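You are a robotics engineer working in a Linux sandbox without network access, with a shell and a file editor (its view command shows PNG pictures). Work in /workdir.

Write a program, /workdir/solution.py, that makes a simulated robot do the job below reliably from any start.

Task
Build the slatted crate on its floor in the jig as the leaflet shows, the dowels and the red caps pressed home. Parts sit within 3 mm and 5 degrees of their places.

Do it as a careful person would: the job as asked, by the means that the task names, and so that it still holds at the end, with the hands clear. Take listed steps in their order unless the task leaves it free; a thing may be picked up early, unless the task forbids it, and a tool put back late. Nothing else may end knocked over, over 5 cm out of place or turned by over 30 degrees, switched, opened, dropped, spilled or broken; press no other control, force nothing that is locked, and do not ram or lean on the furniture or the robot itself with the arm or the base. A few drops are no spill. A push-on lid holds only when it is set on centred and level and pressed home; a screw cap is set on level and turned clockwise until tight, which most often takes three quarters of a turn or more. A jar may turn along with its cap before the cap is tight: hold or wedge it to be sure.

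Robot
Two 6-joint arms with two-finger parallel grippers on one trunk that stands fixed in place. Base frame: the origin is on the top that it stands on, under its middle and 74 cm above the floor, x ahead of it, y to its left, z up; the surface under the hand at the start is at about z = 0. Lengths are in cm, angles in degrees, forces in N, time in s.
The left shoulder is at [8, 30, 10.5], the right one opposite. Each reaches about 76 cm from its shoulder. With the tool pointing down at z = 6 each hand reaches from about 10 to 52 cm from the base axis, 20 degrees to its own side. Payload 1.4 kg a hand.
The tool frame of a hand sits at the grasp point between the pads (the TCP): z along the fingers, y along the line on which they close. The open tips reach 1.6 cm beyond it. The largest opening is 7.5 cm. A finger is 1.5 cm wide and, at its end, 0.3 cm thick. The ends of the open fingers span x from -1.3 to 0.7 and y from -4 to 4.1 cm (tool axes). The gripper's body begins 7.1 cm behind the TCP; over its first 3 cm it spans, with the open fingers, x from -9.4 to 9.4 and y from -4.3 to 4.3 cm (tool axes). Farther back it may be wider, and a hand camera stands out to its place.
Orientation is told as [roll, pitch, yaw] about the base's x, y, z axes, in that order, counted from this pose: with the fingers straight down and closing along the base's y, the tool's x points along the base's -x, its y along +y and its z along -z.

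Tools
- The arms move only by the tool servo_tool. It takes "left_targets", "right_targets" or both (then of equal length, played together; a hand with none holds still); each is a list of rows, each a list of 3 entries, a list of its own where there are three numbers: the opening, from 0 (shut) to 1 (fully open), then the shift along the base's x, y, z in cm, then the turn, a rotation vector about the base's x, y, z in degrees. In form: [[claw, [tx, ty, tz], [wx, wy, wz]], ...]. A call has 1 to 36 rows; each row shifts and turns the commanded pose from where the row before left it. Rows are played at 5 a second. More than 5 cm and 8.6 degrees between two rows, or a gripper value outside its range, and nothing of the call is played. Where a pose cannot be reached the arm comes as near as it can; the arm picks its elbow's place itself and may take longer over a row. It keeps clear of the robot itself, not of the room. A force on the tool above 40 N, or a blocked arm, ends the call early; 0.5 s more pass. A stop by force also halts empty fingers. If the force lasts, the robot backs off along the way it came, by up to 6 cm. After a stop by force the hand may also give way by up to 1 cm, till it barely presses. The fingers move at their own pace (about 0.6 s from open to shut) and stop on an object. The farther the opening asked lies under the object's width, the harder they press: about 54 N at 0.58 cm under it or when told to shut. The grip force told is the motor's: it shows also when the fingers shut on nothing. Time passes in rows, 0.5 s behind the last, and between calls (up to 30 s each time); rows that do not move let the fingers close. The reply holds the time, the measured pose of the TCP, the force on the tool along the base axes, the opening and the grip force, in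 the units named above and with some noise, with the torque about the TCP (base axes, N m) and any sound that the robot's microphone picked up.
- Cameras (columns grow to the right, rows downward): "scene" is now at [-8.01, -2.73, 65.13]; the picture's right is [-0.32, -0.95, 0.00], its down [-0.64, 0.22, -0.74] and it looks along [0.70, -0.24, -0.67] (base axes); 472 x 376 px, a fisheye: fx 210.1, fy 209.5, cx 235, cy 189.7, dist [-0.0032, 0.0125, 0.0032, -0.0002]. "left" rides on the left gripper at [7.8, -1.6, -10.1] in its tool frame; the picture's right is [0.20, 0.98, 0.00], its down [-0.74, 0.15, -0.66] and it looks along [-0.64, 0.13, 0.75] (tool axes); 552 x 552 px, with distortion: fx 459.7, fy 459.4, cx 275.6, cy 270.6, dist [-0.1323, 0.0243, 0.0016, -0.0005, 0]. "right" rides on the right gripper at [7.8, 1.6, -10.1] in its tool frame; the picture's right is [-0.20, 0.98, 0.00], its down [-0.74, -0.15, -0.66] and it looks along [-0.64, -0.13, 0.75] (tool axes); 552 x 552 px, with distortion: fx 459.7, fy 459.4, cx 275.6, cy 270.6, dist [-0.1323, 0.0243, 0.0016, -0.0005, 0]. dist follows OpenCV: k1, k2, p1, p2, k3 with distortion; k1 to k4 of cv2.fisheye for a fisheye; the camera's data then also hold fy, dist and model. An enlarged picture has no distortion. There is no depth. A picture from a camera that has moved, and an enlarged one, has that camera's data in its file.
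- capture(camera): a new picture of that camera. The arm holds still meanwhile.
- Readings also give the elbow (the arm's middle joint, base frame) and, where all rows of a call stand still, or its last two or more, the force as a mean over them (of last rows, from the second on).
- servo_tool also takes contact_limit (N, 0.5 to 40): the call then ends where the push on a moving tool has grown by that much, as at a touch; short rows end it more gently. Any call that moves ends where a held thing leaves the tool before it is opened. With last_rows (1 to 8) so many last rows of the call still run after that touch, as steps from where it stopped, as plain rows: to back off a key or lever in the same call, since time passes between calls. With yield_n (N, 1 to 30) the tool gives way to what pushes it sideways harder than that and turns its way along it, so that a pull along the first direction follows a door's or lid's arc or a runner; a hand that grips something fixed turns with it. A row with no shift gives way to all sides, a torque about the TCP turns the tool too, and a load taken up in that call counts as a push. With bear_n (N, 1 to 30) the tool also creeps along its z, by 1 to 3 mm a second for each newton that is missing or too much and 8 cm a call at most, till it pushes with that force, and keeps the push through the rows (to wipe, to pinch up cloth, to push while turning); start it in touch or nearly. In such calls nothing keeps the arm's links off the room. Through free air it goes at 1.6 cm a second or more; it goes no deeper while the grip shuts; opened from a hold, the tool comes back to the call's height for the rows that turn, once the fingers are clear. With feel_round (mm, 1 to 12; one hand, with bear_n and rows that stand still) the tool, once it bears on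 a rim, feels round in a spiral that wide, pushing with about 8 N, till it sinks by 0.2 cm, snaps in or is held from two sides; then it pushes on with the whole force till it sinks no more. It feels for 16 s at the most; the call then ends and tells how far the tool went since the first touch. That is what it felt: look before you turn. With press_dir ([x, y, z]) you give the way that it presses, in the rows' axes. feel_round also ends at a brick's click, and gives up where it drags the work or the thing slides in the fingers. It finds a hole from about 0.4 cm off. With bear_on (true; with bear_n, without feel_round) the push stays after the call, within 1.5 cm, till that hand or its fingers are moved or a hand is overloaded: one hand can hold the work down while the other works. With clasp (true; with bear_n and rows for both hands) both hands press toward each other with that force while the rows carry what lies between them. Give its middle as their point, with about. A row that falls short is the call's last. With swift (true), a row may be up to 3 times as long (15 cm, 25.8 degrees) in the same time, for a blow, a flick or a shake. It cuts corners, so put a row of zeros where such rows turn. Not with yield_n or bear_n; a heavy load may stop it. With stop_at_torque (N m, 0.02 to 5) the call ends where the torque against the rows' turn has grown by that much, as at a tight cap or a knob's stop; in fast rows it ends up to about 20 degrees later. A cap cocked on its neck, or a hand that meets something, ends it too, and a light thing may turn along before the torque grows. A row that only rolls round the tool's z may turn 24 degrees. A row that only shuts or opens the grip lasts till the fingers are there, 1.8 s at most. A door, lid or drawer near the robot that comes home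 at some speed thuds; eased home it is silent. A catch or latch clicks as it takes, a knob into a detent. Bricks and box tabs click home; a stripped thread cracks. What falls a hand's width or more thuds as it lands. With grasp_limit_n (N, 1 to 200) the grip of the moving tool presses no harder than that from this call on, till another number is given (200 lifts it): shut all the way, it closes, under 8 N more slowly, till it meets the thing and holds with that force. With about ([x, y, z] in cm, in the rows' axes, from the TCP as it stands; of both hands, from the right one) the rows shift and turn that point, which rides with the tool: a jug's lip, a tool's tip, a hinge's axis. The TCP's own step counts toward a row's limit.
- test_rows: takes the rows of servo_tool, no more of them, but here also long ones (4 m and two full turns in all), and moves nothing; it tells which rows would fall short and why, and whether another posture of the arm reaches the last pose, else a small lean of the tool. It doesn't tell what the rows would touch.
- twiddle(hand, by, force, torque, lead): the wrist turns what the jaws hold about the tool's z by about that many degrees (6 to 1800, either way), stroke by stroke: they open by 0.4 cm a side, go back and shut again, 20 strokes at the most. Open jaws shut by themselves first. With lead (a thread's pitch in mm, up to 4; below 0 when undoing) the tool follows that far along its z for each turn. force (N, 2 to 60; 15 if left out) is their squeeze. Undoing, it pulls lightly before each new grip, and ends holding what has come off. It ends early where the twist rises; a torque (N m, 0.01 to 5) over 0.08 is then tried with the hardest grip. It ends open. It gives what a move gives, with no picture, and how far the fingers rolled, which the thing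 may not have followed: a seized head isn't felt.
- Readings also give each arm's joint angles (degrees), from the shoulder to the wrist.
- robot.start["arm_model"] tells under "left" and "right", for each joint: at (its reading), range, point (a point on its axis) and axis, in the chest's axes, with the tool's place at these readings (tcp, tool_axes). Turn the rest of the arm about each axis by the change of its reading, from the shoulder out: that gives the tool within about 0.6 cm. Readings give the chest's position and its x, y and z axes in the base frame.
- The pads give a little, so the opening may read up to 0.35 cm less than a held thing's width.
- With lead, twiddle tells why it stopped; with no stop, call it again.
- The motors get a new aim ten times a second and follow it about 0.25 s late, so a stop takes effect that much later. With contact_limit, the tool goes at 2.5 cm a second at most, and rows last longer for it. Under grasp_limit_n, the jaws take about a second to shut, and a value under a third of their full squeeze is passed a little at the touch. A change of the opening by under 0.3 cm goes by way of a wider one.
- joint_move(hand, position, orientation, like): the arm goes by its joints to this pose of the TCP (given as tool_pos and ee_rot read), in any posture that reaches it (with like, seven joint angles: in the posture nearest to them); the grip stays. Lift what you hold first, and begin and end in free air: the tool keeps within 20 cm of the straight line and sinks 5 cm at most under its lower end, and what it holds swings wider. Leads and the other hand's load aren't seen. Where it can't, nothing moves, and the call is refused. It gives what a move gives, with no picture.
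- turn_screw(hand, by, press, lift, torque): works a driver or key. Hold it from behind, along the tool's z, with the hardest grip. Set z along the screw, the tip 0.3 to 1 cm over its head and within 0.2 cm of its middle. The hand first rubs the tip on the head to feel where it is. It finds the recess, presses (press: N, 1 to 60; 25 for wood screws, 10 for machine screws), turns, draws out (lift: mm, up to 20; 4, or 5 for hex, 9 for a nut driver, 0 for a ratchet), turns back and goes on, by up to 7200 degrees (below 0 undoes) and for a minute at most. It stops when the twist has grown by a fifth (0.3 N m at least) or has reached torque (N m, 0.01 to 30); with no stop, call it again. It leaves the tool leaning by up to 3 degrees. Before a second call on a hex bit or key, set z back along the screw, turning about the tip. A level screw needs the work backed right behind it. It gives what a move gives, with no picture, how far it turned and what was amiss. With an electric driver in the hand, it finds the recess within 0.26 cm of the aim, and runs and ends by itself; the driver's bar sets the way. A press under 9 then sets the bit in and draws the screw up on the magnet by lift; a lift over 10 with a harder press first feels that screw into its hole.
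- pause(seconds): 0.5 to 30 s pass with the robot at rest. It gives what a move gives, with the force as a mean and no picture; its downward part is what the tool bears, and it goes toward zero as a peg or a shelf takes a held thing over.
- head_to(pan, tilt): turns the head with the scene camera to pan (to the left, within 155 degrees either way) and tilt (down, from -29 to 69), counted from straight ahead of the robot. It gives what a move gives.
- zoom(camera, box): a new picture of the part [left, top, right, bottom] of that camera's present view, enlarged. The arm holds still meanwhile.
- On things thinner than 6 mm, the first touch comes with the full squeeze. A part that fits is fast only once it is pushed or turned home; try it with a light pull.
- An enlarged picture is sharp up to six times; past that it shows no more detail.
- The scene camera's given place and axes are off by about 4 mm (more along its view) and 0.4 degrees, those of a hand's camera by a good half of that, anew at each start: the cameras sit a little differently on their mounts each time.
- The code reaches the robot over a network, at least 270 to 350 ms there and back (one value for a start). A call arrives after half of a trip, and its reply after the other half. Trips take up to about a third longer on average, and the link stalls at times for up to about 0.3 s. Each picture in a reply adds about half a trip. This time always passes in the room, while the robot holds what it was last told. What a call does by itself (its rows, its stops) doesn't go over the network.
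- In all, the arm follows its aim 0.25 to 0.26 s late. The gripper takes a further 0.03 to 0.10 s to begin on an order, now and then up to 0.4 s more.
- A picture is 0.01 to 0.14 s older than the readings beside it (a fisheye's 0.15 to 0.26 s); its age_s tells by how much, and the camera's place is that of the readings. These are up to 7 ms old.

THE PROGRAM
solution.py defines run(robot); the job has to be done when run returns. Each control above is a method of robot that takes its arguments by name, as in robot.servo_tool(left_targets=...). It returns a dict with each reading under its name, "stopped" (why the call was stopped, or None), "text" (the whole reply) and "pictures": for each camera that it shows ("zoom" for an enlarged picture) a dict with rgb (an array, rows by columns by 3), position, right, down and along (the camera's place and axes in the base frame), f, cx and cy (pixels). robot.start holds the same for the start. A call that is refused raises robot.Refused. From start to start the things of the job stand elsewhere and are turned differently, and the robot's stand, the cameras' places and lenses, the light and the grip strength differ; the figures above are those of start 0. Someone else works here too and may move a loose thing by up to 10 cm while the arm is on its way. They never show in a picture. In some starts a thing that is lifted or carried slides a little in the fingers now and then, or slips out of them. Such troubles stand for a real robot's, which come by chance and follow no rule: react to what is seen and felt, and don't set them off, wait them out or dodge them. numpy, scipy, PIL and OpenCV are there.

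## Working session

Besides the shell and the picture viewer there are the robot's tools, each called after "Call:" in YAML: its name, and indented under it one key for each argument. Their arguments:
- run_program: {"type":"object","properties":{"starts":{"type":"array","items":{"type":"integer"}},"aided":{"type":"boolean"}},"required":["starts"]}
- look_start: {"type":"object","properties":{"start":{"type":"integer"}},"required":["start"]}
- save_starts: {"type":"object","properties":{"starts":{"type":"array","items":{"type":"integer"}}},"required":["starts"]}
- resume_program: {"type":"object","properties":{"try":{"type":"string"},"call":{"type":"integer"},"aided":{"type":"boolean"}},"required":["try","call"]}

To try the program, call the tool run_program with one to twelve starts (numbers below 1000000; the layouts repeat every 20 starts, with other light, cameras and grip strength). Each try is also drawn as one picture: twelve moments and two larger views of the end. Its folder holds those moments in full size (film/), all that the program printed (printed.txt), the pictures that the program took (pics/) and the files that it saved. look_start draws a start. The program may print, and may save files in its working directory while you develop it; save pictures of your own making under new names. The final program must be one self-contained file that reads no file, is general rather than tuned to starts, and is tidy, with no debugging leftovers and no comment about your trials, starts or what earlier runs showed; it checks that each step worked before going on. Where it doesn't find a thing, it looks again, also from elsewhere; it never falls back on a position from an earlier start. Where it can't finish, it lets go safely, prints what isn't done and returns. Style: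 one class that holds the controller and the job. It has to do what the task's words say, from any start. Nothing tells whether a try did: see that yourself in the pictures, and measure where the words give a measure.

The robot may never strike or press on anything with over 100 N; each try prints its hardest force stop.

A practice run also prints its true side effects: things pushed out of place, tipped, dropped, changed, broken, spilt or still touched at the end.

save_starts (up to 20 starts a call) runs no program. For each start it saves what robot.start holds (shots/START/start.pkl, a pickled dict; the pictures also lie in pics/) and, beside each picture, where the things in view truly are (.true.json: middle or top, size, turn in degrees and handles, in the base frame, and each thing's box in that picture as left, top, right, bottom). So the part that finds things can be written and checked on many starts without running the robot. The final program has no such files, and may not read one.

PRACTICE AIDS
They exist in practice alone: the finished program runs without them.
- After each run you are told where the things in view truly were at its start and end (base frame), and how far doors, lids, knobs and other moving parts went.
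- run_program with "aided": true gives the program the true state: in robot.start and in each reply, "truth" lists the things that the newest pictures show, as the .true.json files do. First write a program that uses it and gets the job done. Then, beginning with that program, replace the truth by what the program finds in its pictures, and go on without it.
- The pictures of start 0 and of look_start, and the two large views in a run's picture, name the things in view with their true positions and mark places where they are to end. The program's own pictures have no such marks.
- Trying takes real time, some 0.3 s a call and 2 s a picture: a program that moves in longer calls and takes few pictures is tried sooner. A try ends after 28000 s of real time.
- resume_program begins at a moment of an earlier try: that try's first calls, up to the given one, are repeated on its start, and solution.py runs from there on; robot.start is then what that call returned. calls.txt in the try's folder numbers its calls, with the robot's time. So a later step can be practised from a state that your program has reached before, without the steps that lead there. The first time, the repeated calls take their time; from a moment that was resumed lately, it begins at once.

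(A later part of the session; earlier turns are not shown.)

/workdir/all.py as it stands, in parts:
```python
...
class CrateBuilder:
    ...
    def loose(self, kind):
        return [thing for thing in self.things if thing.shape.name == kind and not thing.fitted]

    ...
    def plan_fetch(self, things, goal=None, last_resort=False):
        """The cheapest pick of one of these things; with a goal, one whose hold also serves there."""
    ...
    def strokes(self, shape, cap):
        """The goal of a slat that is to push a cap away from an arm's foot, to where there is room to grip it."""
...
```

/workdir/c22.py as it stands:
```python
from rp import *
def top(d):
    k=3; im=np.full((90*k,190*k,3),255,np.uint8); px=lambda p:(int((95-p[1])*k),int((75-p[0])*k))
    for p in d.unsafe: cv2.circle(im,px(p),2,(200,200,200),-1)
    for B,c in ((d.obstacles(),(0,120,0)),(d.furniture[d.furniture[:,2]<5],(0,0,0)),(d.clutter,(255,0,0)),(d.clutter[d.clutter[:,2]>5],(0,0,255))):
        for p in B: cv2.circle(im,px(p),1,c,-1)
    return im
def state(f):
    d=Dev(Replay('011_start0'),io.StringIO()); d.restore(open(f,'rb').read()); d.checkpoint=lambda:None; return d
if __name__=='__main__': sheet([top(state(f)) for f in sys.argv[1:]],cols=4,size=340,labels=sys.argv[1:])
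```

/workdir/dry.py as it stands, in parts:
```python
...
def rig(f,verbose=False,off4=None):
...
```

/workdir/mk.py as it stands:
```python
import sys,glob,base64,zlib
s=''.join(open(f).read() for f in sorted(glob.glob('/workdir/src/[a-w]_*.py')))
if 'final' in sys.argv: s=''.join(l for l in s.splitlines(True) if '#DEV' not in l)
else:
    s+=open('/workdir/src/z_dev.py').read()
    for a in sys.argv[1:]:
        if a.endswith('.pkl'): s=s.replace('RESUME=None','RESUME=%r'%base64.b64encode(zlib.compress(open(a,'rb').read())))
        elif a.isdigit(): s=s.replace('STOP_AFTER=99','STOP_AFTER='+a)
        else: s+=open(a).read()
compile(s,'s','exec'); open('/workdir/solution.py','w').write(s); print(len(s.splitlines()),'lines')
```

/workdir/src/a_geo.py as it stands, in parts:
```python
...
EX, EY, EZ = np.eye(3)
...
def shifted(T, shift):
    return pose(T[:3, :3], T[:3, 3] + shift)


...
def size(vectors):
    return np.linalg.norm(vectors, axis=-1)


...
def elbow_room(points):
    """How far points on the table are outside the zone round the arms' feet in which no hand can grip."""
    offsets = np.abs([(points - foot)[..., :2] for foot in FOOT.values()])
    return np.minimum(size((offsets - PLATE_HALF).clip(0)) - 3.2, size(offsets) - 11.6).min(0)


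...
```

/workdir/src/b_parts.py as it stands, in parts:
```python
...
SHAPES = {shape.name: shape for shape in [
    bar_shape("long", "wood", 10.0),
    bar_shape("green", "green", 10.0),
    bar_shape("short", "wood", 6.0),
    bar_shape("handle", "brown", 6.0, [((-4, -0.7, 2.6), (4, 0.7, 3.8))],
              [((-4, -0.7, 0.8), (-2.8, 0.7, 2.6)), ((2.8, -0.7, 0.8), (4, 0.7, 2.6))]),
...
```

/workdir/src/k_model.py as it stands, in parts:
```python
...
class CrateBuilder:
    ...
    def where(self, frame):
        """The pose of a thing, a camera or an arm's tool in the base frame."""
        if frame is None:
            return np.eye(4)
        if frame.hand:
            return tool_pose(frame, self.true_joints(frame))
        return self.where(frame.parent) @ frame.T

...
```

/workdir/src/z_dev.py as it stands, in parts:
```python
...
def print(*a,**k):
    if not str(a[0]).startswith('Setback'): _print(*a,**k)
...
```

```bash
cd /workdir && cat src/m_look.py
```

```text
    # ------------------------------------------------------------ looking

    def adopt(self, picture, camera):
        view = make_view(picture)
        view.camera = camera
        if camera is self.head.camera:
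            self.head.T = view.told
        else:
            arm = camera.parent
            self.note_joints(arm, joints_for(arm.told, view.told @ inverse(CAMERA_MOUNT[arm.hand])))
        view.T, view.screen = self.where(camera), self.robot_screen(camera)
        view.fits = []  #DEV
        return view

    def hand_view(self, arm):
        return self.adopt(self.ask("capture", camera=arm.hand)["pictures"][arm.hand], arm.camera)

    def turn_head(self, pan, tilt):
        self.ask("head_to", pan=float(np.clip(pan / DEG, -100, 100)), tilt=float(np.clip(tilt / DEG, 30, 66)))
        self.head.wide_view = make_view(self.ask("capture", camera="scene")["pictures"]["scene"])

    def zoom(self, direction, half):
        """An enlarged picture of the scene camera: this many pixels each way round a direction."""
        wide = self.head.wide_view
        centre = pixels(wide, direction @ wide.told[:3, :3])
        centre = np.clip(centre, half, np.array(wide.rgb.shape[1::-1]) - half)
        reply = self.ask("zoom", camera="scene", box=[int(edge) for edge in np.r_[centre - half, centre + half]])
        return self.adopt(reply["pictures"]["zoom"], self.head.camera)

    def scene_view(self, point, radius):
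        """An enlarged picture of what lies within a radius of a point."""
        line = point - self.head.wide_view.told[:3, 3]
        if unit(line) @ self.head.wide_view.told[:3, 2] < math.cos(25 * DEG):
            self.turn_head(heading(line), math.asin(-unit(line)[2]))
            line = point - self.head.wide_view.told[:3, 3]
        return self.zoom(line, int(np.clip(self.head.wide_view.focal[0] * radius / size(line), 40, 90)))

    def study(self, view, *done):
        """Corrects the model by all other things in a picture, and notes loose ones that aren't in their place."""
        for thing in self.things:
            if not any(thing is other for other in done):
                seen = self.sight(view, thing, 0.35)
                if seen is not None and thing.parent is None and not thing.fitted:
                    thing.sightings += bool(seen)
                    thing.missed = 0 if seen else thing.missed + 1
                    if thing.missed == 2:
                        self.loosen_lying(thing, 0.4, 2 * DEG)
        view.T = self.where(view.camera)
        return view

    def viewpoint(self, arm, points, distances, elevations, crosswise=None):
        """Joint angles from which a hand's camera has a good view of some points, best across a given heading."""
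        hand, other, target = arm.hand, self.arms[OTHER[arm.hand]], points.mean(0)
        links = body_poses(other, self.true_joints(other))
        balls = np.r_[self.obstacles(), arm_balls(other, links) + [0, 0, 0, 3]]
        if other.load:
            balls = np.r_[balls, carry_balls(self.where(other.load), other.load.shape.balls) + [0, 0, 0, 3]]
        screen = np.concatenate([arm_solid(links), placed(gripper(other.hand, round(other.gap, 1)).solid, links[6])])
        now, options = self.true_joints(arm), []
        mounts = [hinge(2, k * 30 * DEG) @ hinge(0, -11 * DEG) @ inverse(CAMERA_MOUNT[hand]) for k in range(12)]
        for azimuth, elevation in itertools.product(np.arange(24) * 15 * DEG, np.array(elevations) * DEG):
            frame = hinge(2, azimuth, target) @ hinge(1, math.pi / 2 + elevation)
            for distance, mount in itertools.product(distances, mounts):
                options.append(joints_for(arm, shifted(frame, -distance * frame[:3, 2]) @ mount))
        options = [now] + [q for q in options if q is not None and joint_room(arm, q) > 4 * DEG and q[1] > -40 * DEG
                           and abs(q[4] - math.pi / 2) < 55 * DEG and q[1:4].sum() > 115 * DEG]

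        def first_cost(q):
            line = target - carry(tool_pose(arm, q), CAMERA_MOUNT[hand][:3, 3])
            along = 0 if crosswise is None else abs(math.cos(heading(line) - crosswise))
            return size(line) / 25 + along + min(size((q - now) * JOINT_REACH) / 4, 0.4) + size(q - now) / 10

        best, least = None, np.inf
        for cost, q in sorted(((first_cost(q), q) for q in options), key=lambda entry: entry[0]):
            if cost >= least:
                break
            tool = tool_pose(arm, q)
            camera = tool @ CAMERA_MOUNT[hand]
            rays = carry(inverse(camera), points)
            own = np.r_[placed(gripper(hand, FULL_GAP).solid[:-2], tool), arm_solid(body_poses(arm, q))[:2]]
            shown = np.abs(rays[:, :2]).max(1) < 0.58 * rays[:, 2]
            shown &= ~hidden(np.r_[screen, own], camera[:3, 3], points, 0.3)
            cost += 3 * (1 - shown.mean())
            if shown.mean() > 0.4 and cost < least and self.room(arm, q, FULL_GAP, balls) > 2:
                best, least = q, cost
        return best

    def post(self, arm, points, distances=(22, 30, 40), elevations=(35, 50, 65), crosswise=None):
        """Takes an empty hand to where its camera sees the points. False if there is no such place."""
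        q = self.viewpoint(arm, points, distances, elevations, crosswise)
        stations = None if q is None else self.route(arm, q, FULL_GAP, 1.6, 25)
        if stations is not None and (size(q - stations[0]) > 1e-6 or arm.opening < FULL_GAP):
            self.go_along(arm, stations, FULL_GAP)
        return stations is not None

    # ------------------------------------------------------------ finding the parts

    def loose(self, kind):
        return [thing for thing in self.things if thing.shape.name == kind and not thing.fitted]

    def wanting(self):
        """The kinds of which fewer are known than the crate takes."""
        known, needed = [thing.shape.name for thing in self.things], [place.kind for place in leaflet()]
        return {kind for kind in needed if known.count(kind) < needed.count(kind)}

    def sweep(self, side):
        """Enlarged pictures of the table to the left (1), ahead (0) or to the right (-1)."""
        self.turn_head(55 * side * DEG, 52 * DEG)
        tiles = [(45 * side, 40), (75 * side, 40), (40 * side, 64), (80 * side, 62)]
        tiles = tiles if side else [(-15, 40), (15, 40), (0, 64)]
        return [self.zoom((hinge(2, pan * DEG) @ hinge(1, tilt * DEG))[:3, 0], 55) for pan, tilt in tiles]

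    def survey(self):
        """Finds the floor, the rack and the loose parts, and calibrates cameras and arms on them."""
        for hand, arm in self.arms.items():
            self.sight_fingers(self.hand_view(arm), arm)
            T = self.where(arm)
            self.glide(arm, aimed(T[:3, 3] + 11 * EZ, heading(T[:3, 3] - FOOT[hand]), 30 * DEG), 1.5, learn=0)
            self.persist(self.park, arm)
        views = [view for side in (0, 1, -1) for view in self.sweep(side)]
        self.head.camera.table = table_tint(views)
        self.find_floor(views)
        for view in views:
            self.take_stock(view)
        for hand, arm in self.arms.items():
            self.persist(self.travel, arm, TURNED_IN)
            for view in self.sweep(SIDE[hand]):
                self.take_stock(view)
            self.persist(self.calibrate, arm)
            self.persist(self.park, arm)
        self.persist(self.find_rack)
        self.persist(self.search, [])
        self.chart_surroundings()
        self.album, self.chart = [], None

    def find_floor(self, views):
        """Enters the crate's floor, and places the scene camera by seeing it with the head turned either way."""
        for y in (0, 25, -25, 50, -50):
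            chart = new_chart()
            for view in views:
                add_to_chart(chart, view)
            T = chart_floor(chart)
            if T is not None:
                self.floor = self.new_thing("floor", T, (1.5, 1.5, 0.02), (0.002, 0.002, 2 * DEG))
                if self.sight(self.scene_view(T[:3, 3], 20), self.floor, 0.5):
                    break
                self.forget(self.floor)
            views = [self.scene_view(np.array([35, y, FLOOR_TOP]), 30)]
        else:
            raise RuntimeError("the crate's floor is nowhere to be seen")
        self.floor.fitted = True
        centre = self.floor.T[:3, 3]
        for aside in (-45 * DEG, 45 * DEG):
            self.turn_head(heading(centre + 13 * EX) + aside, 55 * DEG)
            self.study(self.zoom(centre - self.head.wide_view.told[:3, 3], 55))

    def calibrate(self, arm):
        """Looks at the table from postures that differ in every joint, then at the floor if that showed too little."""
        views = []

        def look():
            views.append(self.hand_view(arm))
            self.sight_fingers(views[-1], arm)
            arm.camera.table = table_tint(views)
            if self.register(views[-1]) or sum(view.camera is arm.camera for view in self.album) > 1:
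                self.take_stock(views[-1])

        for swing, out, height, yaw, pitch in CALIBRATION_POSES:
            swing, yaw = -SIDE[arm.hand] * DEG * np.array([swing, swing + yaw])
            T = aimed(carry(hinge(2, swing, FOOT[arm.hand]), (out, 0, height)), yaw, pitch * DEG)
            self.travel(arm, within_stops(arm, joints_for(arm, T), 7 * DEG))
            look()
        for crosswise in np.array([90, 0, 45, 135]) * DEG:
            if sum(view.camera is arm.camera for view in self.album) > 2:
                return
            if self.post(arm, self.on_floor(SOCKETS), crosswise=crosswise):
                look()
        raise RuntimeError(f"the {arm.hand} hand's camera doesn't show the parts")

    def take_stock(self, view):
        """Studies a picture, keeps it, and enters the wanted parts that it shows in place of any that it belies."""
        self.album.append(self.study(view))
        for thing in [thing for thing in self.things if thing.missed > thing.sightings]:
            self.forget(thing)
        if self.wanting() - {"dowel"}:
            add_to_chart(self.chart, view, [self.solids(0.0)])
            camera = view.T
            for kind, T in chart_bars(self.chart, self.wanting()) + chart_caps(self.chart):
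                self.try_part(view, kind, T, camera)

    def try_part(self, view, kind, T, camera):
        """Enters a wanted part that seems to lie at T to a camera at that pose, if its outline fits there."""
        if kind in self.wanting() and clearance(self.solids(0.0), carry_balls(T, SHAPES[kind].balls)) > -0.9:
            thing = self.new_thing(kind, T, 0, 0)
            self.loosen(thing, (3, 3, 0.01), (0.001, 0.001, 10 * DEG), axes=T[:3, :3].T)
            self.pin(thing, view.camera, inverse(camera) @ T, 0.4, 2.5 * DEG)
            if not self.sight(view, thing, 0.57 if len(self.album) < 40 else 0.5):
                self.forget(thing)

    def find_rack(self):
        """Enters the dowels, once a hand sees all four from the side where the pictures suggest a row of rods."""
        chart = new_chart()
        for view in self.album:
            add_rods(chart, view)
        for attempt in range(6):
            T = chart_rack(chart)
            if T is None:
                break
            feet = carry(T, np.outer(RACK_HOLES, EX) + RACK_FOOT * EZ)
            arm = self.nearest_arms(T[:3, 3])[attempt % 3 // 2]
            self.park(self.arms[OTHER[arm.hand]])
            if not self.post(arm, np.r_[feet + 4 * EZ, feet + 13 * EZ], (28, 36), (25, 35, 45),
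                             heading(T[:3, 0]) + attempt * (-1) ** attempt * 15 * DEG):
                continue
            view = self.hand_view(arm)
            self.take_stock(view)
            add_rods(chart, view)
            rack = self.new_frame(None, chart_rack(chart), (0.7, 0.7, 0.02), (0, 0, 5 * DEG))
            dowels = [self.new_thing("dowel", pose(p=(x, 0, RACK_FOOT)), (0.05, 0.05, 0), (0.02, 0.02, 0), rack)
                      for x in RACK_HOLES]
            if sum(bool(self.sight(view, dowel, 0.45)) for dowel in dowels) > 2:
                self.study(self.scene_view(T[:3, 3] + 7 * EZ, 16))
                self.add_fixture(rack.T, [RACK_BOX])
                return
            for frame in (*reversed(dowels), rack):
                self.forget(frame)
        raise RuntimeError("the dowels are nowhere to be seen")

    def add_fixture(self, T, boxes):
        self.fixtures += [placed(block(*box), T) for box in boxes]
        self.furniture = np.concatenate([self.furniture] + [carry_balls(T, box_balls(*box)) for box in boxes])

    def nearest_arms(self, point):
        return sorted(self.arms.values(), key=lambda arm: size(point - FOOT[arm.hand]))

    def search(self, looked):
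        """Looks with the hands for what is still wanted: at stray holes and where no picture has shown the table."""
        chart, charted, centre = new_chart(), 0, self.floor.T[:3, 3]
        spots = lattice((-4, -80, 1), (64, 80, 1), 4)
        for _ in range(5):
            if not self.wanting():
                return
            for view in self.album[charted:]:
                add_to_chart(chart, view, [self.solids(0.2)])
            charted = len(self.album)
            around = spots[:, None] + lattice((-4, -4, 0), (4, 4, 0), 2)
            tints = read_chart(chart.tint, around)
            known = KDTree(self.obstacles()[:-len(self.clutter), :2]).query(around[..., :2])[0] < 2.5
            worth = 6 * np.clip(read_chart(cv2.dilate(chart.holes, disc(3)), spots) - 0.72, 0, 1)
            worth += (np.isnan(tints[..., 0]) & ~known).mean(1) - size(spots - centre) / 60
            worth -= sum(2.4 * (size(spots - spot) < 10) for spot in (*looked[-3:], *FOOT.values(), centre))
            worth -= sum(0.6 * (size(spots - spot) < 10) for spot in looked)
            looked.append(spots[worth.argmax()])
            for arm in self.nearest_arms(looked[-1]):
                self.park(self.arms[OTHER[arm.hand]])
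                area = looked[-1] + lattice((-12, -12, 0), (12, 12, 0), 4)
                if self.post(arm, area, (30, 37, 45), (45, 60, 75), crosswise=len(looked)):
                    self.take_stock(self.hand_view(arm))
                    break
        if self.wanting():
            raise RuntimeError("parts are missing: " + ", ".join(sorted(self.wanting())))

    def chart_surroundings(self):
        """Notes what else stands on the table, and where there is bare table to put a part down."""
        self.add_fixture(self.floor.T, JIG_BOXES)
        chart = new_chart()
        for view in sorted(self.album, key=lambda view: view.camera is self.head.camera):
            add_to_chart(chart, view, [self.solids(0.3)])
        balls = chart_clutter(chart)
        parts = np.concatenate([carry(self.where(thing), thing.shape.balls[:, :3]) for thing in self.things])
        near = KDTree(np.r_[parts[:, :2], self.furniture[:, :2]])
        self.clutter = np.r_[balls[(near.query(balls[:, :2])[0] > 2.3) & (balls[:, 0] > -6)],
                             chart_backdrop(chart, self.floor.T[0, 3] + 15)]
        spots = lattice((-10, -90, 0), (66, 90, 0), 1.0)
        tints = read_chart(chart.barest, spots)
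        bare = has_colour(tints, "table") | (near.query(spots[:, :2])[0] < 3.5)
        bare |= np.isnan(tints[:, 0]) & (elbow_room(spots) < 10) & (spots[:, 0] > -6)
        self.unsafe = spots[~ndimage.binary_closing(bare.reshape(-1, 181), iterations=2).ravel()]
```

```bash
cd /workdir && python mk.py 0
```

```text
2937 lines
```

Call:
run_program:
  starts: [1209,1217,1206,1229]
  aided: true

```text
start 1209: the program ran to its end; ended at 225 s after 111 calls; force stops 0; side effects: none; picture: runs/046_start1209/film.png
truly, at the start (base frame, cm): long drilled slat middle [19.5, 57.8, 0.8], turned -88.0 degrees; long drilled slat middle [36.6, 61.0, 0.8], turned -82.0 degrees; short drilled slat middle [58.7, 2.1, 0.8], turned 49.0 degrees; short drilled slat middle [58.2, 15.2, 0.8], turned -18.0 degrees; green slat middle [0.8, 48.8, 0.8], turned -64.0 degrees; green slat middle [44.3, 64.0, 0.8], turned -96.0 degrees; short drilled slat middle [10.1, -12.5, 0.8], turned 93.0 degrees; short drilled slat middle [12.4, 15.0, 0.8], turned -118.0 degrees; long drilled slat middle [49.9, 61.2, 0.8], turned -91.0 degrees; long drilled slat middle [27.1, 59.4, 0.8], turned 104.0 degrees; crate handle middle [31.6, 3.5, 2.3], turned -119.0 degrees; crate handle middle [56.6, 23.0, 2.3], turned 6.0 degrees; corner dowel middle [23.8, -11.0, 6.8], turned -90.0 degrees; corner dowel middle [28.8, -11.0, 6.8], turned -90.0 degrees; corner dowel middle [33.8, -11.0, 6.8], turned -90.0 degrees; corner dowel middle [38.8, -11.0, 6.8], turned -90.0 degrees
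truly, at the end (base frame, cm): long drilled slat middle [14.9, 63.1, 0.8], turned -90.0 degrees; long drilled slat middle [36.6, 61.0, 0.8], turned -82.0 degrees; short drilled slat middle [58.7, 2.1, 0.8], turned 49.0 degrees; short drilled slat middle [58.2, 15.2, 0.8], turned -18.0 degrees; green slat middle [0.8, 48.8, 0.8], turned -64.0 degrees; green slat middle [44.3, 64.0, 0.8], turned -96.0 degrees; short drilled slat middle [10.1, -12.5, 0.8], turned 93.0 degrees; short drilled slat middle [12.4, 15.0, 0.8], turned -118.0 degrees; long drilled slat middle [49.9, 61.2, 0.8], turned -91.0 degrees; long drilled slat middle [27.1, 59.4, 0.8], turned 104.0 degrees; crate handle middle [31.6, 3.5, 2.3], turned -119.0 degrees; crate handle middle [56.6, 23.0, 2.3], turned 6.0 degrees; corner dowel middle [23.8, -11.0, 6.8], turned -90.0 degrees; corner dowel middle [28.8, -11.0, 6.8], turned -90.0 degrees; corner dowel middle [33.8, -11.0, 6.8], turned -90.0 degrees; corner dowel middle [38.8, -11.0, 6.8], turned -90.0 degrees
FAIL KeyboardInterrupt() calls 111 pics 57 real 209 cpu 16 left 20

start 1217: the program ran to its end; ended at 158 s after 80 calls; force stops 0; side effects: none; picture: runs/046_start1217/film.png
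truly, at the start (base frame, cm): long drilled slat middle [11.5, 58.0, 0.8], turned 17.0 degrees; long drilled slat middle [39.2, 60.0, 0.8], turned -95.0 degrees; short drilled slat middle [35.3, 0.9, 0.8], turned -72.0 degrees; short drilled slat middle [44.7, 3.3, 0.8], turned 86.0 degrees; green slat middle [28.1, 63.3, 0.8], turned -87.0 degrees; green slat middle [44.3, 60.0, 0.8], turned -90.0 degrees; short drilled slat middle [18.4, 7.0, 0.8], turned -66.0 degrees; short drilled slat middle [57.9, 0.5, 0.8], turned 116.0 degrees; long drilled slat middle [48.7, 68.3, 0.8], turned -89.0 degrees; long drilled slat middle [33.1, 59.7, 0.8], turned -91.0 degrees; crate handle middle [4.7, 13.6, 2.3], turned 122.0 degrees; crate handle middle [57.5, 21.1, 2.3], turned -141.0 degrees; corner dowel middle [23.8, -11.0, 6.8], turned -90.0 degrees; corner dowel middle [28.8, -11.0, 6.8], turned -90.0 degrees; corner dowel middle [33.8, -11.0, 6.8], turned -90.0 degrees; corner dowel middle [38.8, -11.0, 6.8], turned -90.0 degrees
truly, at the end (base frame, cm): long drilled slat middle [11.5, 58.0, 0.8], turned 17.0 degrees; long drilled slat middle [39.2, 60.0, 0.8], turned -95.0 degrees; short drilled slat middle [35.3, 0.9, 0.8], turned -72.0 degrees; short drilled slat middle [44.7, 3.3, 0.8], turned 86.0 degrees; green slat middle [28.1, 63.3, 0.8], turned -87.0 degrees; green slat middle [44.3, 60.0, 0.8], turned -90.0 degrees; short drilled slat middle [18.4, 7.0, 0.8], turned -66.0 degrees; short drilled slat middle [57.9, 0.5, 0.8], turned 116.0 degrees; long drilled slat middle [48.7, 68.3, 0.8], turned -89.0 degrees; long drilled slat middle [33.1, 59.7, 0.8], turned -91.0 degrees; crate handle middle [4.7, 13.6, 2.3], turned 122.0 degrees; crate handle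 middle [57.5, 21.1, 2.3], turned -141.0 degrees; corner dowel middle [23.8, -11.0, 6.8], turned -90.0 degrees; corner dowel middle [28.8, -11.0, 6.8], turned -90.0 degrees; corner dowel middle [33.8, -11.0, 6.8], turned -90.0 degrees; corner dowel middle [38.8, -11.0, 6.8], turned -90.0 degrees
FAIL KeyboardInterrupt() calls 80 pics 47 real 138 cpu 10 left 20

start 1206: the program ran to its end; ended at 251 s after 116 calls; force stops 0; side effects: none; picture: runs/046_start1206/film.png
truly, at the start (base frame, cm): long drilled slat middle [13.4, 50.9, 0.8], turned 86.0 degrees; long drilled slat middle [39.2, 48.8, 0.8], turned -93.0 degrees; short drilled slat middle [28.9, -6.9, 0.8], turned -64.0 degrees; short drilled slat middle [54.6, 12.9, 0.8], turned -45.0 degrees; green slat middle [23.4, 50.9, 0.8], turned -85.0 degrees; green slat middle [44.9, 47.2, 0.8], turned -95.0 degrees; short drilled slat middle [64.1, -3.9, 0.8], turned -70.0 degrees; short drilled slat middle [38.1, -6.1, 0.8], turned -90.0 degrees; long drilled slat middle [50.5, 43.5, 0.8], turned -92.0 degrees; long drilled slat middle [33.0, 51.9, 0.8], turned -93.0 degrees; crate handle middle [15.8, 1.6, 2.3], turned 85.0 degrees; crate handle middle [55.4, -19.8, 2.3], turned -163.0 degrees; corner dowel middle [23.8, -21.0, 6.8], turned -90.0 degrees; corner dowel middle [28.8, -21.0, 6.8], turned -90.0 degrees; corner dowel middle [33.8, -21.0, 6.8], turned -90.0 degrees; corner dowel middle [38.8, -21.0, 6.8], turned -90.0 degrees
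truly, at the end (base frame, cm): long drilled slat middle [14.7, 63.3, 0.8], turned 68.0 degrees; long drilled slat middle [39.2, 48.8, 0.8], turned -93.0 degrees; short drilled slat middle [28.9, -6.9, 0.8], turned -64.0 degrees; short drilled slat middle [54.6, 12.9, 0.8], turned -45.0 degrees; green slat middle [23.4, 50.9, 0.8], turned -85.0 degrees; green slat middle [44.9, 47.2, 0.8], turned -95.0 degrees; short drilled slat middle [64.1, -3.9, 0.8], turned -70.0 degrees; short drilled slat middle [38.1, -6.1, 0.8], turned -90.0 degrees; long drilled slat middle [50.5, 43.5, 0.8], turned -92.0 degrees; long drilled slat middle [33.0, 51.9, 0.8], turned -93.0 degrees; crate handle middle [15.8, 1.6, 2.3], turned 85.0 degrees; crate handle middle [55.4, -19.8, 2.3], turned -163.0 degrees; corner dowel middle [23.8, -21.0, 6.8], turned -90.0 degrees; corner dowel middle [28.8, -21.0, 6.8], turned -90.0 degrees; corner dowel middle [33.8, -21.0, 6.8], turned -90.0 degrees; corner dowel middle [38.8, -21.0, 6.8], turned -90.0 degrees
FAIL KeyboardInterrupt() calls 116 pics 60 real 224 cpu 24 left 20

start 1229: the program ran to its end; ended at 227 s after 110 calls; force stops 0; side effects: none; picture: runs/046_start1229/film.png
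truly, at the start (base frame, cm): long drilled slat middle [19.5, 57.8, 0.8], turned -88.0 degrees; long drilled slat middle [36.6, 61.0, 0.8], turned -82.0 degrees; short drilled slat middle [58.7, 2.1, 0.8], turned 49.0 degrees; short drilled slat middle [58.2, 15.2, 0.8], turned -18.0 degrees; green slat middle [0.8, 48.8, 0.8], turned -64.0 degrees; green slat middle [44.3, 64.0, 0.8], turned -96.0 degrees; short drilled slat middle [10.1, -12.5, 0.8], turned 93.0 degrees; short drilled slat middle [12.4, 15.0, 0.8], turned -118.0 degrees; long drilled slat middle [49.9, 61.2, 0.8], turned -91.0 degrees; long drilled slat middle [27.1, 59.4, 0.8], turned 104.0 degrees; crate handle middle [31.6, 3.5, 2.3], turned -119.0 degrees; crate handle middle [56.6, 23.0, 2.3], turned 6.0 degrees; corner dowel middle [23.8, -11.0, 6.8], turned -90.0 degrees; corner dowel middle [28.8, -11.0, 6.8], turned -90.0 degrees; corner dowel middle [33.8, -11.0, 6.8], turned -90.0 degrees; corner dowel middle [38.8, -11.0, 6.8], turned -90.0 degrees
truly, at the end (base frame, cm): long drilled slat middle [15.0, 63.1, 0.8], turned -91.0 degrees; long drilled slat middle [36.6, 61.0, 0.8], turned -82.0 degrees; short drilled slat middle [58.7, 2.1, 0.8], turned 49.0 degrees; short drilled slat middle [58.2, 15.2, 0.8], turned -18.0 degrees; green slat middle [0.8, 48.8, 0.8], turned -64.0 degrees; green slat middle [44.3, 64.0, 0.8], turned -96.0 degrees; short drilled slat middle [10.1, -12.5, 0.8], turned 93.0 degrees; short drilled slat middle [12.4, 15.0, 0.8], turned -118.0 degrees; long drilled slat middle [49.9, 61.2, 0.8], turned -91.0 degrees; long drilled slat middle [27.1, 59.4, 0.8], turned 104.0 degrees; crate handle middle [31.6, 3.5, 2.3], turned -119.0 degrees; crate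 handle middle [56.6, 23.0, 2.3], turned 6.0 degrees; corner dowel middle [23.8, -11.0, 6.8], turned -90.0 degrees; corner dowel middle [28.8, -11.0, 6.8], turned -90.0 degrees; corner dowel middle [33.8, -11.0, 6.8], turned -90.0 degrees; corner dowel middle [38.8, -11.0, 6.8], turned -90.0 degrees
FAIL KeyboardInterrupt() calls 110 pics 56 real 208 cpu 17 left 20
```

```bash
cd /workdir && cp final_045.py solution.py; ls runs/046_start1209 runs/046_start1229; grep -v '     v ' runs/046_start1209/log.txt | tail -20 | cut -c1-220;  grep -v '     v ' runs/046_start1229/log.txt | tail -20 | cut -c1-220; sed -n 225,345p src/a_geo.py
```

```text
runs/046_start1209:
calls.txt
film
film.png
log.pkl
log.txt
moves.pkl
pics
printed.txt
solution.py
state111.pkl
state82.pkl
views.pkl

runs/046_start1229:
calls.txt
film
film.png
log.pkl
log.txt
moves.pkl
pics
printed.txt
solution.py
state110.pkl
state81.pkl
views.pkl
96    ! ['every row is in reach']
96   rake 5.680009420704699 [13.9 28.   0. ] [23.  22.1  3.6] [26.6 35.5  3.6] [-9.4  2.5 -2.1]
102 set_down left
111 Traceback (most recent call last):
  File "solution.py", line 2934, in run
    else: d.build()
          ~~~~~~~^^
  File "solution.py", line 2832, in build
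    self.assemble()
    ~~~~~~~~~~~~~^^
  File "solution.py", line 2818, in assemble
    self.persist(self.fit, self.todo[0])
    ~~~~~~~~~~~~^^^^^^^^^^^^^^^^^^^^^^^^
  File "solution.py", line 2799, in persist
    return step(*arguments)
  File "solution.py", line 2917, in g
    if name!='rake' and 20-len(self.todo)>=STOP_AFTER: raise KeyboardInterrupt
                                                       ^^^^^^^^^^^^^^^^^^^^^^^
KeyboardInterrupt

95    ! ['every row is in reach']
95   rake 5.573254832096616 [13.9 28.   0. ] [23.  22.2  3.6] [26.6 35.6  3.6] [-9.4  2.5 -2.1]
101 set_down left
110 Traceback (most recent call last):
  File "solution.py", line 2934, in run
    else: d.build()
          ~~~~~~~^^
  File "solution.py", line 2832, in build
    self.assemble()
    ~~~~~~~~~~~~~^^
  File "solution.py", line 2818, in assemble
    self.persist(self.fit, self.todo[0])
    ~~~~~~~~~~~~^^^^^^^^^^^^^^^^^^^^^^^^
  File "solution.py", line 2799, in persist
    return step(*arguments)
  File "solution.py", line 2917, in g
    if name!='rake' and 20-len(self.todo)>=STOP_AFTER: raise KeyboardInterrupt
                                                       ^^^^^^^^^^^^^^^^^^^^^^^
KeyboardInterrupt

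        hinge(0, -side * (q[4] - math.pi / 2), (0, 0, WRIST)),
        hinge(2, -side * q[5]),
        pose(p=TOOL_TIP),
    ]
    return np.array(list(itertools.accumulate(steps, np.matmul)))


def tool_pose(arm, q):
    return link_poses(arm, q)[6]


def body_poses(arm, q):
    """Where the links are in the room: the foot is bolted down, and its fitted place only explains the readings."""
    links = link_poses(arm, q)
    bolted = joints_for(arm.told, links[6])
    return links if bolted is None else link_poses(arm.told, bolted)


def joint_twists(arm, links):
    """The step of the tool, in the base frame, per radian of each joint."""
    side = SIDE[arm.hand]
    axes = links[range(6), :3, [2, 1, 1, 1, 0, 2]] * np.array([[-side], [1], [1], [1], [-side], [-side]])
    return np.r_[np.cross(links[:6, :3, 3], axes).T, axes.T]


def levers(arm, links, point):
    """The torque on each joint per newton that pushes down on the point."""
    twists = joint_twists(arm, links)
    return -(twists[2] + twists[3] * point[1] - twists[4] * point[0])


def joints_for(arm, T):
    """The joint angles for a tool pose; None beyond the arm's length."""
    side, foot = SIDE[arm.hand], arm.parent.T
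    R = foot[:3, :3].T @ T[:3, :3]
    x, y, z = (T[:3, 3] - foot[:3, 3]) @ foot[:3, :3] - R @ TOOL_TIP
    swing = math.atan2(y, x)
    R = hinge(2, -swing)[:3, :3] @ R
    pitch = math.atan2(R[0, 2], R[2, 2]) % (2 * math.pi)
    R = hinge(1, -pitch)[:3, :3] @ R
    out = math.hypot(x, y) - SHOULDER_OUT - WRIST * math.sin(pitch)
    up = z - SHOULDER_UP - WRIST * math.cos(pitch)
    cosine = (out * out + up * up - UPPER_ARM ** 2 - FOREARM ** 2) / (2 * UPPER_ARM * FOREARM)
    if abs(cosine) >= 1:
        return None
    elbow = math.acos(cosine)
    shoulder = math.atan2(out, up) - math.atan2(FOREARM * math.sin(elbow), UPPER_ARM + FOREARM * cosine)
    elbow += FOREARM_BEND
    return np.array([-side * swing, shoulder, elbow, pitch - shoulder - elbow,
                     math.pi / 2 - side * math.atan2(-R[1, 2], R[2, 2]), -side * math.atan2(-R[0, 1], R[0, 0])])


def joint_room(arm, q):
    """The angle that is left to the nearest joint stop."""
    return min((q - arm.offset - JOINT_MIN).min(), (JOINT_MAX + arm.offset - q).min())


def within_stops(arm, q, margin):
    return q.clip(JOINT_MIN + arm.offset + margin, JOINT_MAX + arm.offset - margin)


def reaching(arm, q, point, target):
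    """The posture with the same wrist that takes a point of the tool frame to a target close by."""
    for _ in range(2):
        links = link_poses(arm, q)
        twists, here = joint_twists(arm, links)[:, :3], carry(links[6], point)
        q = q + np.r_[np.linalg.solve(twists[:3] + np.cross(twists[3:].T, here).T, target - here), 0, 0, 0]
    return q


def eased(arm, q):
    """The posture kept off the joints' stops, with the fingertips in the same place."""
    return reaching(arm, within_stops(arm, q, DEG), EZ, carry(tool_pose(arm, q), EZ))


def aimed(p, yaw, pitch=0.0, roll=0.0):
    """A tool pose: fingers down, their tips then pitched toward the yaw's heading."""
    return hinge(2, yaw, p) @ hinge(0, roll) @ hinge(1, -pitch) @ POINT_DOWN


@lru_cache(maxsize=None)
def gripper(hand, gap):
    """The hand's solid in the tool frame, and the points of it that can lie lowest."""
    side = -SIDE[hand]
    finger = placed(FINGER_SOLID, pose(p=(0, gap / 2, 0)))
    camera = corners((-1.35, -1.35, -2.7), (1.35, 1.35, 0.05))
    strut = placed(block((1, -0.6, -12.7), (12.5, 0.6, -10.7)), hinge(2, side * 0.137, (-4.4, 0, 0)))
    solid = np.r_[finger, finger * [1, -1, 1, 1], PALM_SOLID, strut,
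                  placed(block(camera[0], camera[-1]), CAMERA_MOUNT[hand])]
    tips = corners((-0.7, -gap / 2 - 0.28, 1.65), (0.65, gap / 2 + 0.28, 1.65))[::2]
    wide = max(4.5, gap / 2 + 2)
    bulges = np.r_[corners((-9.8, -wide, -9.2), (0.8, wide, -5.1)), carry(CAMERA_MOUNT[hand], camera)]
    return Record(solid=solid, tips=tips, bulges=bulges)


def arm_solid(links):
    return np.concatenate([placed(solid, T) for solid, T in zip(LINK_SOLIDS, links)])


def arm_balls(arm, links):
    """Balls that cover an arm from its shoulder to its hand."""
    spans = [(0, (1.2, -1.3, -0.3), (1.2, 1.3, -0.3), 2, 4), (1, (0, 0, 0), (0, 0, 21), 5, 3.7),
             (2, (0, 0, 0), (-6, 0, 6), 3, 5.5), (2, (-6, 0, 10), (-6, 0, 24.5), 5, 4.2),
             (3, (-6, 0, 7), (0, 0, 7), 3, 4), (6, (-4.4, 0, -14), (-4.4, 0, -8), 3, 4),
             (6, (-7.5, 0, -7), (-1.5, 0, -7), 3, 5.5), (6, (-2, 0, -3), (0, 0, 0), 2, 4),
             (6, (1, 0, -11.5), (8.6, -1.8 * SIDE[arm.hand], -11), 3, 2.3)]
    return np.concatenate([balls_at(carry(links[k], np.linspace(a, b, n)), r) for k, a, b, n, r in spans])


def own_balls(links):
    """Balls that cover the shoulder, the upper arm and, the last three, the elbow: what a hand can meet."""
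    return np.r_[balls_at(carry(links[0], [(1.2, -1.3, -0.3), (1.2, 1.3, -0.3)]), 4.0),
                 balls_at(carry(links[1], np.outer(np.arange(0, 26, 3.5), EZ)), 3.3),
                 balls_at(carry(links[2], np.outer((0.1, 0.3, 0.5), FOREARM_END)), 4.0)]


def elbow_room(points):
    """How far points on the table are outside the zone round the arms' feet in which no hand can grip."""
    offsets = np.abs([(points - foot)[..., :2] for foot in FOOT.values()])
    return np.minimum(size((offsets - PLATE_HALF).clip(0)) - 3.2, size(offsets) - 11.6).min(0)
```

```bash
cd /workdir && for s in 1209 1229 1206; do grep -v '     v ' runs/046_start$s/log.txt | grep -v '^  ' | cut -c1-200; done; cat > c100.py <<'EOF'
from dry import *
for f in sys.argv[1:]:
    d=rig(f); d2=state(f); d.unsafe=d2.unsafe
    print(f,[np.round(d.where(c)[:2,3],1).tolist() for c in d.loose('cap')])
    for cap in d.loose('cap'):
        if elbow_room(d.where(cap)[:3,3])<0:
            for kind in ('long','green','short'):
                t=time.time(); g=d.strokes(SHAPES[kind],cap); p=g and d.plan_fetch(d.loose(kind),g)
                print(kind,len(g),p and (p.arm.hand,round(p.cost,1)),round(time.time()-t,1))
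EOF
python c100.py runs/046_start1209/state82.pkl runs/046_start1229/state81.pkl runs/046_start1209/state111.pkl runs/046_start1217/state80.pkl; python c22.py runs/046_start1209/state82.pkl runs/046_start1229/state81.pkl; diff <(head -82 runs/045_start1209/calls.txt) <(head -82 runs/046_start1209/calls.txt) | head -20; tail -5 runs/046_start1209/calls.txt
```

```text
82    slow plan_fetch 6
82    slow plan_rake 6
82 rake 20 t 156.7
82 pick left long [19.6 57.7  0.8] cost 6.5 gap 4.4 at [-1.9  0.   1.2] pitch/roll [3. 0.] q [-68.  21. 103.  53.  92.  23.]
91    ! ['every row is in reach']
92    ! ['every row is in reach']
93    ! ["left hand would fall short: row 1 (row 1: the arm would meet the robot's body; short by 2.7 cm and 9.0 degrees; no clear posture reaches the last pose from here; it does with the tool turned
94    ! ['every row is in reach']
95    ! ['every row is in reach']
96    ! ['every row is in reach']
96   rake 5.680009420704699 [13.9 28.   0. ] [23.  22.1  3.6] [26.6 35.5  3.6] [-9.4  2.5 -2.1]
102 set_down left
111 Traceback (most recent call last):
KeyboardInterrupt

81    slow plan_fetch 5
81    slow plan_rake 5
81 rake 20 t 158.1
81 pick left long [19.5 57.8  0.8] cost 6.4 gap 4.4 at [-1.9  0.   1.2] pitch/roll [3. 0.] q [-69.  21. 103.  53.  92.  23.]
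90    ! ['every row is in reach']
91    ! ['every row is in reach']
92    ! ["left hand would fall short: row 1 (row 1: the arm would meet the robot's body; short by 3.2 cm and 10.0 degrees; no clear posture reaches the last pose from here; it does with the tool turne
93    ! ['every row is in reach']
94    ! ['every row is in reach']
95    ! ['every row is in reach']
95   rake 5.573254832096616 [13.9 28.   0. ] [23.  22.2  3.6] [26.6 35.6  3.6] [-9.4  2.5 -2.1]
101 set_down left
110 Traceback (most recent call last):
KeyboardInterrupt

88    slow plan_fetch 7
88    slow plan_rake 7
88 rake 72 t 186.4
88 pick left long [13.5 50.9  0.8] cost 5.7 gap 4.4 at [-1.9  0.   1.2] pitch/roll [3. 0.] q [-73.   5. 124.  49.  91.  12.]
97    ! ['every row is in reach']
98    ! ['every row is in reach']
99    ! ['every row is in reach']
99   rake 4.9388257533225985 [15.6 33.2  0. ] [20.6 42.9  3.6] [26.2 37.3  3.6] [-6.9 -6.9 -2.1]
107 set_down left
116 Traceback (most recent call last):
KeyboardInterrupt

2,3c2,3
< 2 3.8 s servo_tool
< 3 9.9 s servo_tool
---
> 2 3.7 s servo_tool
> 3 9.8 s servo_tool
5,82c5,82
< 5 13.8 s servo_tool
< 6 19.8 s servo_tool
< 7 21.4 s head_to
< 8 21.8 s capture
< 9 22.3 s zoom
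< 10 22.9 s zoom
< 11 23.5 s zoom
< 12 25.7 s head_to
< 13 26.1 s capture
< 14 26.7 s zoom
< 15 27.3 s zoom
< 16 27.8 s zoom
< 17 28.4 s zoom
107 216.9 s servo_tool
108 219.8 s servo_tool
109 220.2 s capture
110 223.9 s servo_tool
111 224.3 s captureTraceback (most recent call last):
  File "/workdir/c100.py", line 3, in <module>
    d=rig(f); d2=state(f); d.unsafe=d2.unsafe
  File "/workdir/dry.py", line 6, in rig
    d=state(f); d.out=sys.stdout if verbose else io.StringIO(); S=d.S=Record(t=0,calls=0,pics=0,ev=[]); d.reading=dict(d.reading)
  File "/workdir/c22.py", line 9, in state
    d=Dev(Replay('011_start0'),io.StringIO()); d.restore(open(f,'rb').read()); d.checkpoint=lambda:None; return d
  File "/workdir/src/z_dev.py", line 15, in __init__
    if not RESUME: super().__init__(robot)
                   ~~~~~~~~~~~~~~~~^^^^^^^
  File "/workdir/all.py", line 1166, in __init__
    self.head.wide_view = make_view(robot.start["pictures"]["scene"])
                                    ~~~~~~~~~~~~~~~~~~~~~~~^^^^^^^^^
KeyError: 'scene'
Traceback (most recent call last):
  File "/workdir/c22.py", line 10, in <module>
    if __name__=='__main__': sheet([top(state(f)) for f in sys.argv[1:]],cols=4,size=340,labels=sys.argv[1:])
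                                        ~~~~~^^^
  File "/workdir/c22.py", line 9, in state
    d=Dev(Replay('011_start0'),io.StringIO()); d.restore(open(f,'rb').read()); d.checkpoint=lambda:None; return d
  File "/workdir/src/z_dev.py", line 15, in __init__
    if not RESUME: super().__init__(robot)
                   ~~~~~~~~~~~~~~~~^^^^^^^
  File "/workdir/all.py", line 1166, in __init__
    self.head.wide_view = make_view(robot.start["pictures"]["scene"])
                                    ~~~~~~~~~~~~~~~~~~~~~~~^^^^^^^^^
KeyError: 'scene'
```

View /workdir/runs/046_start1209/film.png

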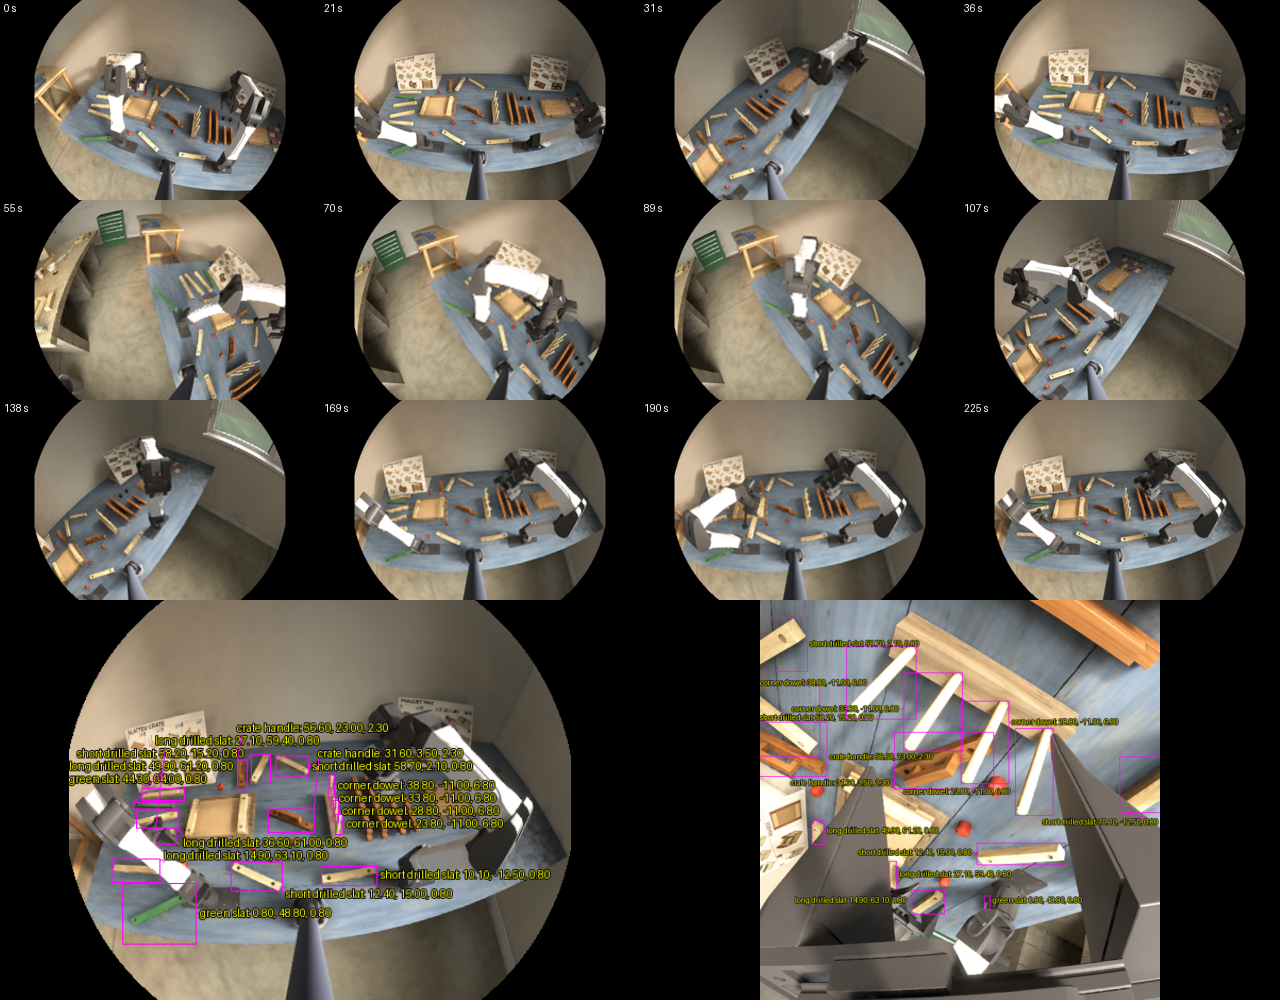

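```bash
cd /workdir && sed -i "s/011_start0/046_start1217/" c22.py && mkdir -p keep && cp runs/046_start1209/state82.pkl keep/s1209.pkl && cp runs/046_start1229/state81.pkl keep/s1229.pkl && cp runs/046_start1217/state80.pkl keep/s1217.pkl && cp runs/046_start1206/state116.pkl keep/s1206.pkl; grep -n "PLATE_HALF\|FOOT_HEIGHT\|^FOOT\|CAP_RADIUS =\|JIG_BOXES =\|^JOINT_M\|^PARKED\|^APPROACHES" -A1 src/*.py | head -50; cat > c100.py <<'EOF'
from dry import *
for f in sys.argv[1:]:
    d=rig(f); d2=state(f); d.unsafe=d2.unsafe
    print(f,[np.round(d.where(c)[:2,3],2).tolist() for c in d.loose('cap')], 'unsafe near',d.unsafe[size(d.unsafe-(16,30,0))<12][:,:2].tolist(),'clutter',d.clutter[size(d.clutter[:,:2]-(16,30))<14].round(1).tolist())
    for cap in d.loose('cap'):
        if elbow_room(d.where(cap)[:3,3])<0:
            T0=cap.T.copy()
            for dx in (-.3,-.2,-.1,-0.05,0,.1,.2):
                cap.T=shifted(T0,dx*EX); t=time.time()
                print(dx,[len(d.strokes(SHAPES[kind],cap)) for kind in ('long',)],round(time.time()-t,1))
EOF
python c100.py keep/s1209.pkl keep/s1229.pkl
```

```text
src/a_geo.py:183:FOOT = {hand: np.array([6.0, 30 * side, 0]) for hand, side in SIDE.items()}
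src/a_geo.py:184:PLATE_HALF, FOOT_HEIGHT = np.array([3.6, 10.0]), 5.4
src/a_geo.py-185-SHOULDER_OUT, SHOULDER_UP = 2.0, 10.5
--
src/a_geo.py:189:JOINT_MIN = np.array([-148, -88, 27, -88, 8, -118]) * DEG
src/a_geo.py:190:JOINT_MAX = np.array([173, 118, 165, 88, 172, 118]) * DEG
src/a_geo.py-191-STIFFNESS = np.array([250, 370, 370, 12.5, 10, 6]) * 100.0        # N cm per radian
--
src/a_geo.py:344:    return np.minimum(size((offsets - PLATE_HALF).clip(0)) - 3.2, size(offsets) - 11.6).min(0)
src/a_geo.py-345-
--
src/a_geo.py:350:    feet = [box_balls(foot - np.r_[PLATE_HALF, 0], foot + np.r_[PLATE_HALF, FOOT_HEIGHT]) for foot in FOOT.values()]
src/a_geo.py-351-    posts = np.r_[[foot + 6.5 * EZ for foot in FOOT.values()], np.linspace((0, 0, 3), (-13, 0, 60), 20)]
--
src/b_parts.py:93:JIG_BOXES = [((-10.2, -14.2, -2.8), (10.2, 14.2, -2.25)),
src/b_parts.py-94-             ((8.2, -8.8, -2.2), (9.8, 8.8, -0.9)), ((-9.8, -8.8, -2.2), (-8.2, 8.8, -0.9)),
--
src/k_model.py:4:FOOT_TILT = -1.0 * DEG
src/k_model.py-5-OFFSET_SPREAD = np.array([0.45, 0.4, 0.5, 2.6, 1.5, 2.7]) * DEG
--
src/k_model.py:13:PARKED = np.array([-110, 26, 40, 76, 90, 0]) * DEG
src/k_model.py-14-TURNED_IN = np.array([39, 29, 41, 76, 90, 0]) * DEG
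--
src/k_model.py:20:APPROACHES = [(0, 6.5, 0), (0, 5, 0), (1.5, 5.5, 6), (3, 5, 0), (2, 5, 12), (5, 3, 0), (0, 3.5, 0), (4, 4, 8)]
src/k_model.py-21-LOST = 4                                                          # so many pictures in a row miss a lost part
keep/s1209.pkl [[49.82, 31.06], [22.46, 15.86], [23.19, 2.21], [13.88, 27.97]] unsafe near [] clutter []
-0.3 [14] 0.2
-0.2 [20] 0.2
-0.1 [20] 0.2
-0.05 [20] 0.2
0 [20] 0.2
0.1 [22] 0.2
0.2 [22] 0.2
keep/s1229.pkl [[49.85, 31.22], [22.51, 15.92], [23.28, 2.28], [13.88, 28.04]] unsafe near [] clutter []
-0.3 [20] 0.2
-0.2 [20] 0.2
-0.1 [20] 0.2
-0.05 [20] 0.2
0 [20] 0.2
0.1 [22] 0.2
0.2 [24] 0.2
```

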